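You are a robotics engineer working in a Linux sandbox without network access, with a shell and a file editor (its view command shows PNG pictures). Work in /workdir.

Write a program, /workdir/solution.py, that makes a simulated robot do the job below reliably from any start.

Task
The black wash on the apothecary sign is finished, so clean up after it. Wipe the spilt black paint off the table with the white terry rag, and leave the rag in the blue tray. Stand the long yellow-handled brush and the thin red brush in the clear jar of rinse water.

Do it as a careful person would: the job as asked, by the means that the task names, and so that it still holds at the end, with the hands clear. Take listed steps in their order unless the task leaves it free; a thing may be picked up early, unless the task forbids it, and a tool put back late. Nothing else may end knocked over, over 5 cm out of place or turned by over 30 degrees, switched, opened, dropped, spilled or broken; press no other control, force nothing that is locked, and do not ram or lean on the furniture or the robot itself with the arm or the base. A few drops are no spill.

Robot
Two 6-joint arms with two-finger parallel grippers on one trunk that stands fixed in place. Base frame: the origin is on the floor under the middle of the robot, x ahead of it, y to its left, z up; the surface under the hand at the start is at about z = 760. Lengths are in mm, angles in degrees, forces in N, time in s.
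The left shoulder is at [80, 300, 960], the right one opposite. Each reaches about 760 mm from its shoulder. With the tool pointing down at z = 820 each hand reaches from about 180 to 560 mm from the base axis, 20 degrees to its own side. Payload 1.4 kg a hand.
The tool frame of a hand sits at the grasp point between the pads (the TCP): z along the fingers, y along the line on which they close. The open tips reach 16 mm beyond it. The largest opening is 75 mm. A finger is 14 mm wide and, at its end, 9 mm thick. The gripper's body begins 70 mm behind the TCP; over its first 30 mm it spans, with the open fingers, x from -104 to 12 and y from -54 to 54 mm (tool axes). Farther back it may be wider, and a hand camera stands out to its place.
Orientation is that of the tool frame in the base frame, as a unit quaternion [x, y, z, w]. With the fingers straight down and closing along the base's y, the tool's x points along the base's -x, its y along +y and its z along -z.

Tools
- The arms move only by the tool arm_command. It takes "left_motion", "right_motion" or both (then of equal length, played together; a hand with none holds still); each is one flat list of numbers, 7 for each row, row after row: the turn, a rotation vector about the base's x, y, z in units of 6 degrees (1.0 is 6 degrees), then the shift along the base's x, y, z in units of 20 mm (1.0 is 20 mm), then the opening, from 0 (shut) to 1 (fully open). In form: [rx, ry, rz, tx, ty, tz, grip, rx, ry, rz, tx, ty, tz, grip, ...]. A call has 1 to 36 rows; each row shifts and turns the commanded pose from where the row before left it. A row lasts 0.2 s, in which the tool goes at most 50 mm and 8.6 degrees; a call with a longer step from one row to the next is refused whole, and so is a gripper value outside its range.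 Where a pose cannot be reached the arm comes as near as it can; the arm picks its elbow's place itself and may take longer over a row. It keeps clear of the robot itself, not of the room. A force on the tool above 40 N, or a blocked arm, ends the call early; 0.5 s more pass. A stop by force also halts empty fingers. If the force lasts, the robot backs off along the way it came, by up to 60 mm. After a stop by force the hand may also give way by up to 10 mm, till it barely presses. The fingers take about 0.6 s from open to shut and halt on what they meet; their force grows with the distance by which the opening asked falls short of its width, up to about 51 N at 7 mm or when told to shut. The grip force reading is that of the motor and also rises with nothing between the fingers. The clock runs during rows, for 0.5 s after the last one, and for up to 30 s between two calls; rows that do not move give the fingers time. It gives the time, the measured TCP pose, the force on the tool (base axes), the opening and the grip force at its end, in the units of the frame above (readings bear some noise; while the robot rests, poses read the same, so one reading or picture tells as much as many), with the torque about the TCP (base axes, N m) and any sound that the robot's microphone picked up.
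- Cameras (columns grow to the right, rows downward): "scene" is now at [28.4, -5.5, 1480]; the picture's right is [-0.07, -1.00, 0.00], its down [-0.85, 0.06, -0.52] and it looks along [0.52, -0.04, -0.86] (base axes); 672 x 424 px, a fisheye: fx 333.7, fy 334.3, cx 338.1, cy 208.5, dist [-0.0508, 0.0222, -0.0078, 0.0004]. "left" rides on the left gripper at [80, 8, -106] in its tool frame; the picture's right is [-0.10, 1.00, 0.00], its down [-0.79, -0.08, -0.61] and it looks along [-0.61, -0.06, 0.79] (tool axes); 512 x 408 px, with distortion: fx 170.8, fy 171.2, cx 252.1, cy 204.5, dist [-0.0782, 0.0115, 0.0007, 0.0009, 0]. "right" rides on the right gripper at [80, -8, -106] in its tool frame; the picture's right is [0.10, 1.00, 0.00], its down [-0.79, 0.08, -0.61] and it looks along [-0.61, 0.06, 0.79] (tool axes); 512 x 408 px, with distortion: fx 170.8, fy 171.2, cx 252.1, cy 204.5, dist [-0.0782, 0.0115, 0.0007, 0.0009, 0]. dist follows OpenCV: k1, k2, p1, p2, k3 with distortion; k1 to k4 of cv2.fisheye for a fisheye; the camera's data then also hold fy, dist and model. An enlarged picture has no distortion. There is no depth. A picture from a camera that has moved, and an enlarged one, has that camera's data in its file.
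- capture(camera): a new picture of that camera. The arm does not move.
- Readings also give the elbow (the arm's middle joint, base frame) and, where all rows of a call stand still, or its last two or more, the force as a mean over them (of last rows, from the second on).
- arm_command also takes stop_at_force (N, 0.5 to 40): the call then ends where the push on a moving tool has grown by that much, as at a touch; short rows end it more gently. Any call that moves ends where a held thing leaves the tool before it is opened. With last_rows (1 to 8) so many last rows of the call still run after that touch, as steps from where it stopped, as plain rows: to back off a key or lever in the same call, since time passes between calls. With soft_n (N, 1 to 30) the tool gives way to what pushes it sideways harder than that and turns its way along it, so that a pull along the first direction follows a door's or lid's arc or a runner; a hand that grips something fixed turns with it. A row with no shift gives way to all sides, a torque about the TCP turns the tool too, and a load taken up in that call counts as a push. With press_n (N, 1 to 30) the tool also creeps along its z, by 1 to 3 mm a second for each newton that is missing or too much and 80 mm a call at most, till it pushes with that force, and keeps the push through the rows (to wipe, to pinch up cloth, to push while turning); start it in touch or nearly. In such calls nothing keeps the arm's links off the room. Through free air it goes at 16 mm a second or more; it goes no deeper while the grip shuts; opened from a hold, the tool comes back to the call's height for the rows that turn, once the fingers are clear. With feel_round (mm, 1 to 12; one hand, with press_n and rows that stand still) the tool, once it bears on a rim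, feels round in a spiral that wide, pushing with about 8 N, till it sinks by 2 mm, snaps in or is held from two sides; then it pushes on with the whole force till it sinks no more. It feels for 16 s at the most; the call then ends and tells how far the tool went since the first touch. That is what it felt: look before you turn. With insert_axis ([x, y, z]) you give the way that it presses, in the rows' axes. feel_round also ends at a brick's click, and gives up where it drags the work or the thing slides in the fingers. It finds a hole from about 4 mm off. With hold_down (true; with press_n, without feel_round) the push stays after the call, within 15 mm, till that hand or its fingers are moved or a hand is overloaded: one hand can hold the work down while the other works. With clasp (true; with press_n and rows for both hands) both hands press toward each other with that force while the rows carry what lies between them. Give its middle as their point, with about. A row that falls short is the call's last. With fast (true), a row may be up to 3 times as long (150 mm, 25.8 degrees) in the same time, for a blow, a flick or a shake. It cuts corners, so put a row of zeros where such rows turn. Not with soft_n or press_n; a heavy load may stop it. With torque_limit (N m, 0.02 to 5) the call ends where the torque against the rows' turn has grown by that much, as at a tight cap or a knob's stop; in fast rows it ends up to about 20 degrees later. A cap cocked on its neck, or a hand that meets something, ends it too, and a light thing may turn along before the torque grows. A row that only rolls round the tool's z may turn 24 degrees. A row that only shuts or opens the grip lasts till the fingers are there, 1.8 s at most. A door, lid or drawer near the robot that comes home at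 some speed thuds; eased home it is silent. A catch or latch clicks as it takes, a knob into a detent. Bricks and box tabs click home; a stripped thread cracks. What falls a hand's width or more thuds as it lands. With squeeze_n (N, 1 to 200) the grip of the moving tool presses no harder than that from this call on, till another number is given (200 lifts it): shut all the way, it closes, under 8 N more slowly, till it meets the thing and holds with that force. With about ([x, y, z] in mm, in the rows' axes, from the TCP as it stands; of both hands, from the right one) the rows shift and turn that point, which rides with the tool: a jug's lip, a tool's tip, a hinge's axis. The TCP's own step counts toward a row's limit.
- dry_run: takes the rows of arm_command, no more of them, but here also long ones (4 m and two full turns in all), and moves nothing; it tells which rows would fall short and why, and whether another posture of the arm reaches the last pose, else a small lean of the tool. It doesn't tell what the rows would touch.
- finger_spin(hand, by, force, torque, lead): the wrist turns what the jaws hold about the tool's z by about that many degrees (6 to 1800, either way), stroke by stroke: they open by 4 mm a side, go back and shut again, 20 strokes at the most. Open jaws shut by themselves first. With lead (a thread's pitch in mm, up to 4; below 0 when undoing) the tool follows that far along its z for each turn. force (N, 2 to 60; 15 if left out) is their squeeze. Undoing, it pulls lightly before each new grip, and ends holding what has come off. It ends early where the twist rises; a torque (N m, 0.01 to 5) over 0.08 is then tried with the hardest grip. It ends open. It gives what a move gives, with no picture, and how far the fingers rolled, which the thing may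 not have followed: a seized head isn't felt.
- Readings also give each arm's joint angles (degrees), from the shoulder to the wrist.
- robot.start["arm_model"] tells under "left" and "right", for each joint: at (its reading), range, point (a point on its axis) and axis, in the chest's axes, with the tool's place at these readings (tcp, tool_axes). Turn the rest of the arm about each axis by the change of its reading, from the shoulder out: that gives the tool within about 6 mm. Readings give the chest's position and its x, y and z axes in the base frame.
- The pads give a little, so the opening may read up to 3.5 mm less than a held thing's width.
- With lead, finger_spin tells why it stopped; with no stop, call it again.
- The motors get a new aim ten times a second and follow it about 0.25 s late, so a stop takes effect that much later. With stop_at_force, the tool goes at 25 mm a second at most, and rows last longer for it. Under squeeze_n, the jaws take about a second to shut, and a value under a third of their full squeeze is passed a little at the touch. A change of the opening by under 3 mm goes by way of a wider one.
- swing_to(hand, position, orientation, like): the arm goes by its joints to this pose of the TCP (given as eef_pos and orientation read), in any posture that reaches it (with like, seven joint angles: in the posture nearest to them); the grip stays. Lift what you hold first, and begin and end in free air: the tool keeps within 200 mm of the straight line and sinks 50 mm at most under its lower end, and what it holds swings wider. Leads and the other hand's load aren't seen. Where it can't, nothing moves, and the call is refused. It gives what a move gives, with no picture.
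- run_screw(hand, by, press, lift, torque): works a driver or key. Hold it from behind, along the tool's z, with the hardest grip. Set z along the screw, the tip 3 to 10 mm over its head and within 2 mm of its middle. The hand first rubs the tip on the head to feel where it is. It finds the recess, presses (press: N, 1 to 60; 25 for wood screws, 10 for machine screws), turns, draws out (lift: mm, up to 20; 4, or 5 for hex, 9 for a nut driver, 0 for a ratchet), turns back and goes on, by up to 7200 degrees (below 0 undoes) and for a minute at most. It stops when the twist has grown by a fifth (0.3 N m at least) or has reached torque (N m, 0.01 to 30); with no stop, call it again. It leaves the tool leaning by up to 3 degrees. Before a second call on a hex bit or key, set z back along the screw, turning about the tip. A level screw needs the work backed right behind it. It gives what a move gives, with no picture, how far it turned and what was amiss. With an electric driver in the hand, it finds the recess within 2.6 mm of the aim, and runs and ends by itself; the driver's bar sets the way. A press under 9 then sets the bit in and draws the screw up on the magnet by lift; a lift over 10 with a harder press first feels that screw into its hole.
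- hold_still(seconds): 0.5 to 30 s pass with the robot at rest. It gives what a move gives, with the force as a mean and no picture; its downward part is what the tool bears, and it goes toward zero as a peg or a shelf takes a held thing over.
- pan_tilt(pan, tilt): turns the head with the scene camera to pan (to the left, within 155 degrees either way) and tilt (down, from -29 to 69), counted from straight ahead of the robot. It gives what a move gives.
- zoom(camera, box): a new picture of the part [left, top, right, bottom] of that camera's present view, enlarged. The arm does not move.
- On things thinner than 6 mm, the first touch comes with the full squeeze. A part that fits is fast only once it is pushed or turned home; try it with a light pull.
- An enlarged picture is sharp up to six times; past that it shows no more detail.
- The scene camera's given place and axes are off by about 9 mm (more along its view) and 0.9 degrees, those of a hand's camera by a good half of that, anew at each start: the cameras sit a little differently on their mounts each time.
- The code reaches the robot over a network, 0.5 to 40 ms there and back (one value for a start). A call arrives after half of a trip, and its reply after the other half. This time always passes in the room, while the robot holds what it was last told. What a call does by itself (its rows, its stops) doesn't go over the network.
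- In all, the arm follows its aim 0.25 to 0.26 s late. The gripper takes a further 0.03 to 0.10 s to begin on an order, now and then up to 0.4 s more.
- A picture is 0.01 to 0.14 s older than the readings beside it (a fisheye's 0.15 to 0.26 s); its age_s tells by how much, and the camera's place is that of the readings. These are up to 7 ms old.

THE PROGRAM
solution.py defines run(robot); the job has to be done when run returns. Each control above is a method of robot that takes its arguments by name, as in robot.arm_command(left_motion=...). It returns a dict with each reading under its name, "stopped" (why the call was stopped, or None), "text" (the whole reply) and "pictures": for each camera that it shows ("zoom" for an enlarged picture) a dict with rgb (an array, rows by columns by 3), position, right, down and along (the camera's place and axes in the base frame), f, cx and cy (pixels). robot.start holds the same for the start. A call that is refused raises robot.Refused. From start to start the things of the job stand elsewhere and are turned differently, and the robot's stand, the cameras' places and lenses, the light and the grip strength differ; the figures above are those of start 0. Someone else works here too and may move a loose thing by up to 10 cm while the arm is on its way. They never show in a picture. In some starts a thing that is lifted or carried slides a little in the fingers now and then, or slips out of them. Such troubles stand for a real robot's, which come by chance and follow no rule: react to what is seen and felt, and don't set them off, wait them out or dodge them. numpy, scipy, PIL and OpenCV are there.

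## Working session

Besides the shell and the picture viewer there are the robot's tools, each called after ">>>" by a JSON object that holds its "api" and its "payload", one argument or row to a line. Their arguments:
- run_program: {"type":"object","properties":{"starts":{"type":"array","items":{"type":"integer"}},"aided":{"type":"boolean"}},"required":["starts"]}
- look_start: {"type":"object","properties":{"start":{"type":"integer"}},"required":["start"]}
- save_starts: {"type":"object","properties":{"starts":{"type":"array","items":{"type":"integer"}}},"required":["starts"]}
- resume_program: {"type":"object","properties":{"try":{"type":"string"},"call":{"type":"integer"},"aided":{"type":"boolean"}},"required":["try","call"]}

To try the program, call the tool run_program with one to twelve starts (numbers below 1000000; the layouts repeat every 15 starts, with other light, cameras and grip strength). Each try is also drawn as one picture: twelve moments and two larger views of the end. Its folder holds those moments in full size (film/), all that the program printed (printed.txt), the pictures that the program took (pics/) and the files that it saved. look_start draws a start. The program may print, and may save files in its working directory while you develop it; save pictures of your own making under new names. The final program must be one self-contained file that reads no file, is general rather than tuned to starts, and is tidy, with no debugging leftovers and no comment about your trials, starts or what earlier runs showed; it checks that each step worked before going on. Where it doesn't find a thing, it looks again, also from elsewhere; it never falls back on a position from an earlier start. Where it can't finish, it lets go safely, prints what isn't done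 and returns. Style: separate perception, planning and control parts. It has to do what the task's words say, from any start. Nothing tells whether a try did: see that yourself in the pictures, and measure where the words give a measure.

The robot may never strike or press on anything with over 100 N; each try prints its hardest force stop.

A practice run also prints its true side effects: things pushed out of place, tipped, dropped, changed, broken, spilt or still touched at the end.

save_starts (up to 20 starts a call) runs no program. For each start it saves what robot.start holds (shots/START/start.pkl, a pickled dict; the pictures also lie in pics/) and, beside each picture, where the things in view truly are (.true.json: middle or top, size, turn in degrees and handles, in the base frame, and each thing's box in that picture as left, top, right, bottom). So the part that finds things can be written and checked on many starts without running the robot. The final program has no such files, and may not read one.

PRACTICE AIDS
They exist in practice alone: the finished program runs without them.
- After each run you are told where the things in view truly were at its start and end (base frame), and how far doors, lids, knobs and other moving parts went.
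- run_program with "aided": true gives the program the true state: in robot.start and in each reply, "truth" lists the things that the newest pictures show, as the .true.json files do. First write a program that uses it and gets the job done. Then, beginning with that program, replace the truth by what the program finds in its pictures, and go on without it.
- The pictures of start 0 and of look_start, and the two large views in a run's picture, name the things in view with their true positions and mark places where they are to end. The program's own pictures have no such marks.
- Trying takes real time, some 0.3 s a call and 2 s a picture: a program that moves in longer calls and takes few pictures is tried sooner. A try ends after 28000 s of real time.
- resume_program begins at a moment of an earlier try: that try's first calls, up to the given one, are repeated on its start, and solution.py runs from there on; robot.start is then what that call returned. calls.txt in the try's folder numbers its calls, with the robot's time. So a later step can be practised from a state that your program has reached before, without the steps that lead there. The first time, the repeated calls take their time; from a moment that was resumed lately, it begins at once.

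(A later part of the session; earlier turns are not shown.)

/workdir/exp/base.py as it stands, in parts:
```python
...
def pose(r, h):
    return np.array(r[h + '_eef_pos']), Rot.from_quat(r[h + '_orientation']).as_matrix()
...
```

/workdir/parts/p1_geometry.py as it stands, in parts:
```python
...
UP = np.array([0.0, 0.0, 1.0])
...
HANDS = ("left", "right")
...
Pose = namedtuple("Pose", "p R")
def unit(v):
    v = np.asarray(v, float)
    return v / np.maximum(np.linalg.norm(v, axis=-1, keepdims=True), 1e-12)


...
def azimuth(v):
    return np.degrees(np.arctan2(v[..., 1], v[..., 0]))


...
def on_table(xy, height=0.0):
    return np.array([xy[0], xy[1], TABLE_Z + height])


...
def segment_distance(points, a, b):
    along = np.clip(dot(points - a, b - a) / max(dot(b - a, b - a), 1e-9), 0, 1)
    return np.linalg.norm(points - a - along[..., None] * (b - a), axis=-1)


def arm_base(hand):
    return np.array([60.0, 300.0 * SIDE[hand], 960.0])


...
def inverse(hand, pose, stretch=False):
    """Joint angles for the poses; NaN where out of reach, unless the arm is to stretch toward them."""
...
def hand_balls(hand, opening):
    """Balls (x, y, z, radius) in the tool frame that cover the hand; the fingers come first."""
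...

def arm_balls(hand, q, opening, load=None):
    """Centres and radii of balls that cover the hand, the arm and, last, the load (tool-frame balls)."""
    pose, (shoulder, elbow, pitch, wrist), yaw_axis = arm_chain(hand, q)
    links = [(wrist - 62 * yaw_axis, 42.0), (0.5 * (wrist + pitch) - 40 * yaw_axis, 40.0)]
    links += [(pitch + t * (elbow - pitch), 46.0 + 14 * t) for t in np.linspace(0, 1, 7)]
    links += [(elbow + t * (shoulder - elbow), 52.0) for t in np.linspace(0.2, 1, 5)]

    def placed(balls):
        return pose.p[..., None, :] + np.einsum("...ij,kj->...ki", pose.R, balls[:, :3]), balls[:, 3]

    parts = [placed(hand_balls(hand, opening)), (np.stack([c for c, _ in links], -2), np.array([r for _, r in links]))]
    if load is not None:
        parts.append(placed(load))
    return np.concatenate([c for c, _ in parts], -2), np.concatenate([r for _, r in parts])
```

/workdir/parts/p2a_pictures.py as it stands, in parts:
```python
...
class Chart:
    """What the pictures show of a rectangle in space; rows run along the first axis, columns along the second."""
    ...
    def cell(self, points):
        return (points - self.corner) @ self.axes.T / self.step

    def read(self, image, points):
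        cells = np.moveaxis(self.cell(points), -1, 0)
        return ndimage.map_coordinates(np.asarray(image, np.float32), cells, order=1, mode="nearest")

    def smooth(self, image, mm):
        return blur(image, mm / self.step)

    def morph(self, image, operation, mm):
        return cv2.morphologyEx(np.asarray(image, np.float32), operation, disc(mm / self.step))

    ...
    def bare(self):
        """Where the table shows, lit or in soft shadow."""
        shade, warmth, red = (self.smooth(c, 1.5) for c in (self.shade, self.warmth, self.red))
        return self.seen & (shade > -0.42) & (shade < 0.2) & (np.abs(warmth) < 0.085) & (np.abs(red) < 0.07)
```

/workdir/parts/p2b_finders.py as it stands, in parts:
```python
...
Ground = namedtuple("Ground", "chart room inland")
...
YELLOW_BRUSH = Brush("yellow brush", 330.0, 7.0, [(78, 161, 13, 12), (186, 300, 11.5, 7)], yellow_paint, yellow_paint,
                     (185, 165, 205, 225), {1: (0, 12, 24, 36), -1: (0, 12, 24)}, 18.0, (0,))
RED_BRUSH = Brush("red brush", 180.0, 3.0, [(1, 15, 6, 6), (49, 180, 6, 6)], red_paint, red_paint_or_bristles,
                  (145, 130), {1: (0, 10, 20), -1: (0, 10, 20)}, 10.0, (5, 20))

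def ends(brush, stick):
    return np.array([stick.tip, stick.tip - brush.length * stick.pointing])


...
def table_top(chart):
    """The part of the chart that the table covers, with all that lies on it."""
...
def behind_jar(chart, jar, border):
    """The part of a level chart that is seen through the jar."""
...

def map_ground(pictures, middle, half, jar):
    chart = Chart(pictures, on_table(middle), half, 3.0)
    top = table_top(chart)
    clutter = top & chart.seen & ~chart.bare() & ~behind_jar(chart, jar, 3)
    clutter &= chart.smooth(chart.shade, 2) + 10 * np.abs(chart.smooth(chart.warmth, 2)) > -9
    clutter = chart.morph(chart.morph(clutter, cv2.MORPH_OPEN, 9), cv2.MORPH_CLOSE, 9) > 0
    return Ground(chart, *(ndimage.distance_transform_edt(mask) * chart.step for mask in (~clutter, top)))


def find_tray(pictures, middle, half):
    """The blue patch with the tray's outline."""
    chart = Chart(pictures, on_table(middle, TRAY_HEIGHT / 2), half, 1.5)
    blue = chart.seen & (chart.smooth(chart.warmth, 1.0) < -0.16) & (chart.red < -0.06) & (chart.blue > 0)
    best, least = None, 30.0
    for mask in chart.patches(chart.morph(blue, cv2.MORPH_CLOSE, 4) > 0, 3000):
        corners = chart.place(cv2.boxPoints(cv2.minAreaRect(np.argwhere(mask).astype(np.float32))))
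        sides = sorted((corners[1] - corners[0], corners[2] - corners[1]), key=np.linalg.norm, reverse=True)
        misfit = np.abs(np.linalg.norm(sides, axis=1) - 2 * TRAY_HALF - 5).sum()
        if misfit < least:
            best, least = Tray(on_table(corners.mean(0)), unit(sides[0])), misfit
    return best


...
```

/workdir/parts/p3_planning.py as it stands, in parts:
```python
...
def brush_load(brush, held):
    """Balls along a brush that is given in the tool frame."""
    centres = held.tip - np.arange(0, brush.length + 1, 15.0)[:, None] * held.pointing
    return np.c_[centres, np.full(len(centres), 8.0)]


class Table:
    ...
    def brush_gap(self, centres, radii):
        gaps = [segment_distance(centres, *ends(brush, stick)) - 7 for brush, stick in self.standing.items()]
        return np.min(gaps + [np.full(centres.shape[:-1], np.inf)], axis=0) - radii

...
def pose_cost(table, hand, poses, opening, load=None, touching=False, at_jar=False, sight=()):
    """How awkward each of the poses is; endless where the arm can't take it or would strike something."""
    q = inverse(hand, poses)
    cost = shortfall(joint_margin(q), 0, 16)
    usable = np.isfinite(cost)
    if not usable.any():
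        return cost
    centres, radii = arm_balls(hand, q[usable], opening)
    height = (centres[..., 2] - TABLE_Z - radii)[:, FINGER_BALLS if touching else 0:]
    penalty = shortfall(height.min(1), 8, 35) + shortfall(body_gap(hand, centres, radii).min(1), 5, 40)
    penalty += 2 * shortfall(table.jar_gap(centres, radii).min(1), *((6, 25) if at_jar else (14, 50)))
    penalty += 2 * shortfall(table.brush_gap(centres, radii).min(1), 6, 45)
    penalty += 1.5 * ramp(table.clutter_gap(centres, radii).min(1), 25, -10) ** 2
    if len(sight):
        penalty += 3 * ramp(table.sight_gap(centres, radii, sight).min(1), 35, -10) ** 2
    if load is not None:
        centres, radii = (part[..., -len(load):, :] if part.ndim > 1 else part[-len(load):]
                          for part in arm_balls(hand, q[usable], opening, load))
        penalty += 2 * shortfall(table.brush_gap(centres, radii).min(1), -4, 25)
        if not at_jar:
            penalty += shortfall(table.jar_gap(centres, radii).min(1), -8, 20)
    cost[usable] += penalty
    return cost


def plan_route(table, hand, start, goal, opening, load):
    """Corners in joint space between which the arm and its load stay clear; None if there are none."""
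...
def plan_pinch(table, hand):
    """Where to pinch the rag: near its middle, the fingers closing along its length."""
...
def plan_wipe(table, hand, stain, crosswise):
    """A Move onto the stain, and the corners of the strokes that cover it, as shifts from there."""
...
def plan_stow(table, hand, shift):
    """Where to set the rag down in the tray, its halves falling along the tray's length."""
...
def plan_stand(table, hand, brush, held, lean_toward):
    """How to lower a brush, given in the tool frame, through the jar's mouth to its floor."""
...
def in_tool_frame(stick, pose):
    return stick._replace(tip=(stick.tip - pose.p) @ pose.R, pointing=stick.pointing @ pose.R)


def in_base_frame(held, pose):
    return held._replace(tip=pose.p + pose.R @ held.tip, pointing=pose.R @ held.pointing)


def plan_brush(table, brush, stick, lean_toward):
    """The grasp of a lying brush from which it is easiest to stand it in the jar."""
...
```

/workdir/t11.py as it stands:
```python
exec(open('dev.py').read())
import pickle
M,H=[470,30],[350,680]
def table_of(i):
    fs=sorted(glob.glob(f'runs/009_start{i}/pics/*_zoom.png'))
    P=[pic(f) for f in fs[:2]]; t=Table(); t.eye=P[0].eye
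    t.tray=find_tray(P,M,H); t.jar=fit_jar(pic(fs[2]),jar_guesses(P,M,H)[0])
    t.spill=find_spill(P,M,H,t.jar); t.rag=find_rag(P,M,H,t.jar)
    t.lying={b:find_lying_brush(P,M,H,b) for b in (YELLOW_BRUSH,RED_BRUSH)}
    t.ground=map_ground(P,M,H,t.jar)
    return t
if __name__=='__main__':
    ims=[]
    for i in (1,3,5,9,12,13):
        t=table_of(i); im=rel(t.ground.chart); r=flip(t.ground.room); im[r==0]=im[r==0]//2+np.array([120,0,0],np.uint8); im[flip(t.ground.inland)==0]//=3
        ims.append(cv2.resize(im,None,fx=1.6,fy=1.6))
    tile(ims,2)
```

View /workdir/view/a.png

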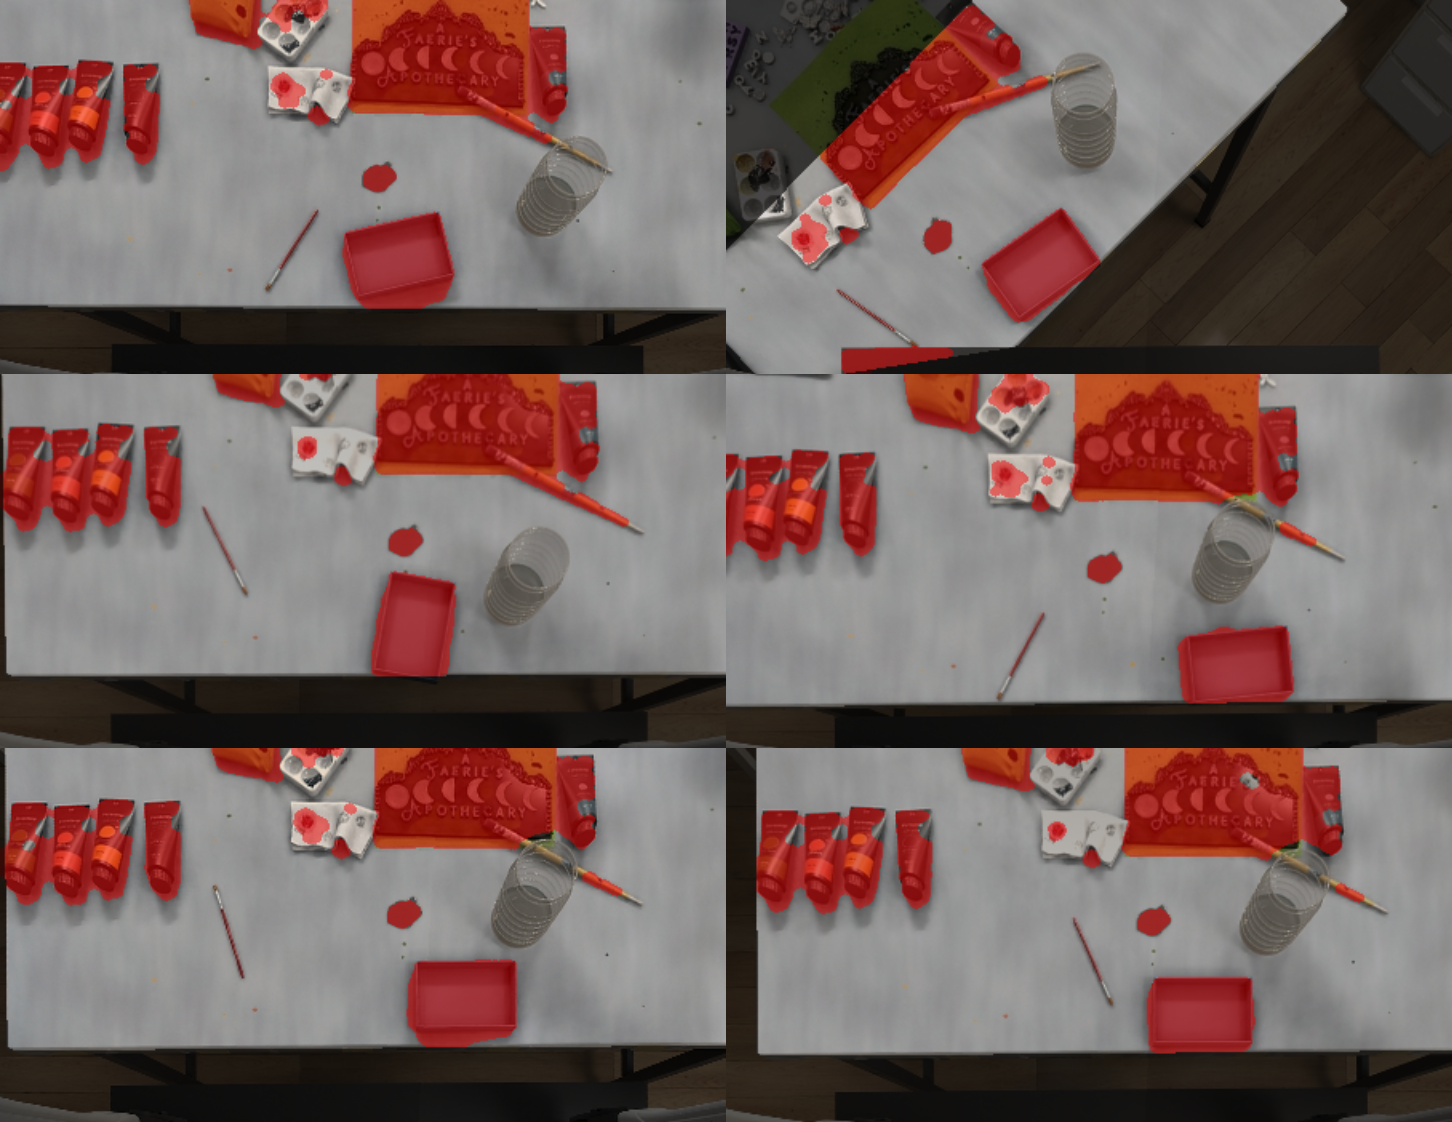

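```bash
cd /workdir && python3 - <<'EOF'
s=open('/workdir/parts/p2b_finders.py').read()
a=s.index('def map_ground'); b=s.index('def find_tray')
s=s[:a]+'''def map_ground(pictures, middle, half, jar, flat):
    """Where the table is, and where it is cluttered; flat are points on things known to be low."""
    chart = Chart(pictures, on_table(middle), half, 3.0)
    top = table_top(chart)
    clutter = top & chart.seen & ~chart.bare() & ~behind_jar(chart, jar, 3) & ~chart.near(flat, 15)
    clutter = chart.morph(chart.morph(clutter, cv2.MORPH_OPEN, 9), cv2.MORPH_CLOSE, 9) > 0
    return Ground(chart, *(ndimage.distance_transform_edt(mask) * chart.step for mask in (~clutter, top)))


'''+s[b:]
s=s.replace('''def ends(brush, stick):
    return np.array([stick.tip, stick.tip - brush.length * stick.pointing])
''','''def brush_points(brush, stick):
    """Points along the brush, from its tip to the end of its handle."""
    return stick.tip - np.arange(0, brush.length + 1, 15.0)[:, None] * stick.pointing
''')
open('/workdir/parts/p2b_finders.py','w').write(s)
s=open('/workdir/parts/p2a_pictures.py').read()
s=s.replace('''    def smooth(self''','''    def near(self, points, mm):
        marked = np.zeros(self.seen.shape, bool)
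        cells = np.round(self.cell(np.reshape(points, (-1, 3)))).astype(int)
        marked[tuple(cells[((cells >= 0) & (cells < marked.shape)).all(1)].T)] = True
        return marked.any() & (ndimage.distance_transform_edt(~marked) * self.step <= mm)

    def smooth(self''')
open('/workdir/parts/p2a_pictures.py','w').write(s)
s=open('/workdir/parts/p3_planning.py').read()
s=s.replace('''    centres = held.tip - np.arange(0, brush.length + 1, 15.0)[:, None] * held.pointing
''','''    centres = brush_points(brush, held)
''').replace("segment_distance(centres, *ends(brush, stick)) - 7 for brush, stick in self.standing.items()]","segment_distance(centres, *brush_points(*item)[[0, -1]]) - 7 for item in self.standing.items()]")
s=s.replace('''        centres, radii = (part[..., -len(load):, :] if part.ndim > 1 else part[-len(load):]
                          for part in arm_balls(hand, q[usable], opening, load))
''','''        centres, radii = place_balls(Pose(poses.p[usable], poses.R[usable]), load)
''')
open('/workdir/parts/p3_planning.py','w').write(s)
s=open('/workdir/parts/p1_geometry.py').read()
s=s.replace('''
    def placed(balls):
        return pose.p[..., None, :] + np.einsum("...ij,kj->...ki", pose.R, balls[:, :3]), balls[:, 3]

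    parts = [placed(hand_balls(hand, opening)), (np.stack([c for c, _ in links], -2), np.array([r for _, r in links]))]
    if load is not None:
        parts.append(placed(load))
''','''    parts = [place_balls(pose, hand_balls(hand, opening)),
             (np.stack([centre for centre, _ in links], -2), np.array([radius for _, radius in links]))]
    if load is not None:
        parts.append(place_balls(pose, load))
''').replace('''def arm_balls(''','''def place_balls(pose, balls):
    return pose.p[..., None, :] + np.einsum("...ij,kj->...ki", pose.R, balls[:, :3]), balls[:, 3]


def arm_balls(''')
open('/workdir/parts/p1_geometry.py','w').write(s)
s=open('t11.py').read()
s=s.replace("map_ground(P,M,H,t.jar)","map_ground(P,M,H,t.jar,np.concatenate([t.spill.points]+[brush_points(*x) for x in t.lying.items()]))")
open('t11.py','w').write(s)
EOF
cat > t12.py <<'EOF'
__name__='x'
exec(open('t11.py').read())
def show(n,m,t0):
    if not np.isfinite(m.cost): print('  ',n,'NONE'); return
    z=m.pose.R[:,2]
    print('  ',n,m.hand,'cost %.2f'%m.cost,'q',np.round(inverse(m.hand,m.pose)).astype(int),'down %.0f az %.0f'%(np.degrees(np.arccos(-z[2])),azimuth(z)),'%.1fs'%(time.time()-t0),end=' ')
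for i in map(int,sys.argv[1:]):
    t=table_of(i); print(i,'jar',t.jar)
    t0=time.time(); m=min((plan_pinch(t,h) for h in HANDS),key=lambda m:m.cost); show('pinch',m,t0); print()
    h=m.hand
    t0=time.time(); m,s=plan_wipe(t,h,t.spill,None); show('wipe',m,t0); print(len(s),azimuth(s[1]-s[0]))
    t0=time.time(); m=plan_stow(t,h,np.zeros(3)); show('stow',m,t0); print()
    for b in (YELLOW_BRUSH,RED_BRUSH):
        lean=unit((t.jar-arm_base('left'))*[1,1,0]) if b is YELLOW_BRUSH else None
        t0=time.time(); m=plan_brush(t,b,t.lying[b],lean); show(b.name,m,t0)
        if not np.isfinite(m.cost): continue
        held=in_tool_frame(t.lying[b],m.pose); print('held',held.tip)
        t0=time.time(); s=plan_stand(t,m.hand,b,held,lean); show('  stand',s,t0); st=in_base_frame(held,s.pose); print('lean az %.0f'%azimuth(-st.pointing),'z %.0f'%st.tip[2],end=' ')
        t0=time.time(); r=plan_route(t,m.hand,inverse(m.hand,m.hover),inverse(m.hand,s.hover),10,brush_load(b,held)); print('route',None if r is None else len(r),'%.1f'%(time.time()-t0))
        way=unit(-st.pointing*[1,1,0]); t.standing[b]=st._replace(pointing=unit(st.tip-(t.jar+130*UP+40*way)))
EOF
python3 t12.py 1 2 3 4 5 6 7 8 9 11 12 13
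```

```text
1 jar [ 430. -311.  760.]
   pinch left cost 1.77 q [-17  69  45  36   7 -11] down 31 az -4 0.0s 
   wipe left cost 0.19 q [-34  56  67  38  -5  15] down 20 az -50 0.2s 9 90.0
   stow left cost 1.52 q [-47  47  79  51   3 -60] down 4 az 13 0.0s 
   yellow brush right cost 3.04 q [-13  63  59  63  14 106] down 15 az 98 0.2s held [200.5  -0.   51.4]
     stand right cost 0.16 q [ -1 -17 151 -26  -8   9] down 72 az -10 0.0s lean az -57 z 765 route 3 0.3
   red brush left cost 3.06 q [-27  44  91  44   0   6] down 0 az 0 0.2s held [145.   0.  13.]
     stand left cost 3.06 q [-51  62  69 -41 -21 -14] down 90 az -72 0.0s lean az 18 z 785 route 3 0.6
2 jar [ 432. -202.  760.]
   pinch left cost 1.63 q [-17  71  38  49   5 -12] down 22 az -4 0.0s 
   wipe left cost 0.09 q [-36  57  65  48   5 -26] down 12 az -10 0.2s 12 67.5
   stow left cost 1.66 q [-55  49  77  53   4 -69] down 4 az 14 0.0s 
   yellow brush right cost 0.60 q [-12  47  89  40  11 107] down 12 az 61 0.2s held [200.5   0.   51.5]
     stand right cost 0.16 q [ 24 -11 146 -24 -32  18] down 72 az -10 0.0s lean az -57 z 765 route 3 0.3
   red brush right cost 8.06 q [ 69  76  30  65  -4 -66] down 10 az 44 0.1s held [130.   0.  13.]
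     stand right cost 5.98 q [  3   4 155 -52  32  -9] down 76 az 36 0.0s lean az 36 z 785 route 3 0.3
3 jar [550.  33. 760.]
   pinch left cost 1.50 q [34 48 83 48  0 -8] down 1 az 42 0.0s 
   wipe left cost 0.00 q [ -6  26 121  33   0  84] down 0 az 0 0.2s 9 135.0
   stow left cost 1.50 q [-28  26 116  37   1 -64] down 1 az 36 0.0s 
   yellow brush NONE
   red brush left cost 0.46 q [ 43  24 126  29   0 -12] down 0 az 0 0.1s held [145.  -0.  13.]
     stand left cost 0.45 q [-15  40 103 -39 -56  12] down 82 az -72 0.0s lean az -72 z 770 route 3 0.5
4 jar [ 376. -239.  760.]
   pinch left cost 1.57 q [-8 72 35 56  1 -4] down 16 az -4 0.0s 
   wipe left cost 0.00 q [-22  47  84  49   0 -92] down 0 az 0 0.2s 12 0.0
   stow left cost 1.52 q [-60  47  80  51  -3  55] down 4 az -115 0.0s 
   yellow brush right cost 2.69 q [ -6  55  76  57  16 112] down 18 az 110 0.2s held [220.1   0.   55.4]
     stand right cost 0.23 q [ 20 -33 154 -11 -29  16] down 72 az -10 0.0s lean az -57 z 765 route 3 0.3
   red brush left cost 3.03 q [-40  27 122  31   0  51] down 0 az 0 0.2s held [145.  -0.  13.]
     stand left cost 3.03 q [-47  49  95 -54 -37 -14] down 90 az -84 0.0s lean az 6 z 785 route 3 0.6
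5 jar [ 395. -246.  760.]
   pinch left cost 1.33 q [-23  75  37  31  18 -22] down 40 az 5 0.0s 
   wipe left cost 0.72 q [-36  57  68  25 -13  21] down 32 az -60 0.1s 9 90.0
   stow left cost 1.69 q [-52  46  81  42 -12  47] down 16 az -100 0.0s 
   yellow brush right cost 0.47 q [-17  64  56  57  12 101] down 12 az 62 0.2s held [200.5  -0.   51.5]
     stand right cost 0.21 q [ 17 -25 155 -20 -26  15] down 72 az -10 0.0s lean az -57 z 765 route 3 0.3
   red brush left cost 3.83 q [  3  69  43  68   0 -23] down 0 az 0 0.1s held [145.  -0.  13.]
     stand left cost 3.03 q [-46  52  89 -51 -38 -14] down 90 az -84 0.0s lean az 6 z 785 route 3 0.5
6 jar [ 426. -218.  760.]
   pinch left cost 1.67 q [-18  68  45  42   6 -13] down 25 az -3 0.0s 
   wipe left cost 0.06 q [-38  58  62  49   4 -17] down 12 az -20 0.2s 12 45.0
   stow left cost 2.89 q [-70  59  57  45   3  -8] down 19 az -61 0.0s 
   yellow brush right cost 0.50 q [-14  50  84  43  12 104] down 12 az 62 0.2s held [200.5  -0.   51.5]
     stand right cost 0.16 q [ 21 -14 148 -24 -30  16] down 72 az -10 0.0s lean az -57 z 765 route 3 0.3
   red brush left cost 3.35 q [-36  13 144  26   0  94] down 2 az 140 0.2s held [145.   0.  13.]
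     stand left cost 3.00 q [-46  46  88 -34 -27  -5] down 80 az -74 0.0s lean az -27 z 785 route 3 0.3
7 jar [ 374. -266.  760.]
   pinch left cost 1.88 q [-22  73  39  32  11 -16] down 37 az -3 0.0s 
   wipe left cost 0.38 q [-38  58  65  29  -1   2] down 28 az -40 0.1s 9 90.0
   stow left cost 1.79 q [-55  47  80  36  -9  27] down 19 az -83 0.0s 
   yellow brush right cost 0.43 q [-18  61  62  55  12 101] down 12 az 62 0.2s held [200.5  -0.   51.5]
     stand right cost 0.24 q [ 21 -30 156 -13 -41  22] down 72 az -22 0.0s lean az -69 z 765 route 3 0.3
   red brush left cost 2.99 q [-24  60  61  59   0  58] down 0 az 0 0.2s held [145.  -0.  13.]
     stand left cost 2.99 q [-52  51  79 -29 -34  -4] down 80 az -86 0.0s lean az -39 z 785 route 3 0.5
8 jar [ 502. -265.  760.]
   pinch left cost 2.02 q [-20  76  35  29   6  -8] down 40 az -10 0.0s 
   wipe left cost 0.98 q [-33  59  66  25 -21  31] down 36 az -70 0.1s 9 90.0
   stow left cost 1.54 q [-52  50  74  51  -5  43] down 7 az -95 0.0s 
   yellow brush right cost 0.37 q [-17  69  46  62  12 102] down 12 az 61 0.1s held [200.5   0.   51.5]
     stand right cost 0.16 q [  8   1 136 -29 -17  11] down 72 az -10 0.0s lean az -57 z 765 route 3 0.3
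   red brush left cost 3.32 q [-16  71  40  68   2  26] down 2 az 48 0.1s held [145.  -0.  13.]
     stand left cost 3.05 q [-43  66  61 -37 -29 -14] down 90 az -72 0.0s lean az 18 z 785 route 3 0.6
9 jar [ 437. -214.  760.]
   pinch left cost 1.67 q [-17  68  45  42   6 -13] down 25 az -3 0.0s 
   wipe left cost 0.06 q [-37  58  62  49   3 -16] down 12 az -20 0.2s 12 44.99999999999999
   stow left cost 3.23 q [-70  61  57  32   8 -14] down 31 az -55 0.0s 
   yellow brush right cost 0.57 q [-13  50  84  43  12 106] down 12 az 62 0.2s held [200.5  -0.   51.5]
     stand right cost 0.16 q [ 21 -11 146 -25 -30  16] down 72 az -10 0.0s lean az -57 z 765 route 3 0.4
   red brush left cost 2.98 q [-31  35 108  37   0  -3] down 0 az 0 0.3s held [145.   0.  13.]
     stand left cost 2.98 q [-45  47  86 -33 -28  -5] down 80 az -74 0.0s lean az -27 z 785 route 3 0.6
11 jar [ 478. -203.  760.]
   pinch left cost 1.77 q [-17  71  42  37   7 -12] down 31 az -3 0.0s 
   wipe left cost 0.16 q [-35  57  64  41   8 -24] down 20 az -10 0.2s 12 44.99999999999999
   stow left cost 1.90 q [-69  59  63  56  17  98] down 17 az 14 0.0s 
   yellow brush right cost 0.63 q [-12  56  71  49  11 107] down 12 az 62 0.2s held [200.5  -0.   51.5]
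     stand right cost 0.16 q [ 15  -3 140 -29 -12  10] down 72 az 2 0.0s lean az -45 z 765 route 3 0.3
   red brush left cost 3.02 q [  3  42  96  42   0 -81] down 0 az 0 0.2s held [145.   0.  13.]
     stand left cost 3.02 q [-39  53  87 -50 -33 -14] down 90 az -72 0.0s lean az 18 z 785 route 3 0.3
12 jar [ 492. -259.  760.]
   pinch left cost 1.95 q [-21  75  35  33   6  -8] down 37 az -10 0.0s 
   wipe left cost 0.40 q [-38  59  62  31   4  -7] down 28 az -30 0.1s 12 67.5
   stow left cost 2.00 q [-61  60  57  45  18 -44] down 25 az -14 0.0s 
   yellow brush right cost 0.35 q [-17  65  54  58  12 101] down 12 az 62 0.1s held [200.5   0.   51.5]
     stand right cost 0.16 q [  9  -1 138 -28 -18  12] down 72 az -10 0.0s lean az -57 z 765 route 3 0.3
   red brush NONE
13 jar [ 477. -300.  760.]
   pinch left cost 1.47 q [-28  78  31  36  20 -26] down 40 az 4 0.0s 
   wipe left cost 0.42 q [-40  61  60  28 -10  17] down 32 az -60 0.1s 12 45.0
   stow left cost 2.11 q [-64  60  57  44  16 -39] down 25 az -22 0.0s 
   yellow brush right cost 0.34 q [-22  64  56  59  12  96] down 12 az 62 0.1s held [200.5  -0.   51.5]
     stand right cost 0.16 q [  1  -6 142 -29 -11   9] down 72 az -10 0.0s lean az -57 z 765 route 3 0.3
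   red brush left cost 3.11 q [-28  66  49  65   0 -52] down 0 az 0 0.1s held [145.  -0.  13.]
     stand left cost 3.07 q [-47  68  57 -35 -25 -14] down 90 az -72 0.0s lean az 18 z 785 route 3 0.3
```

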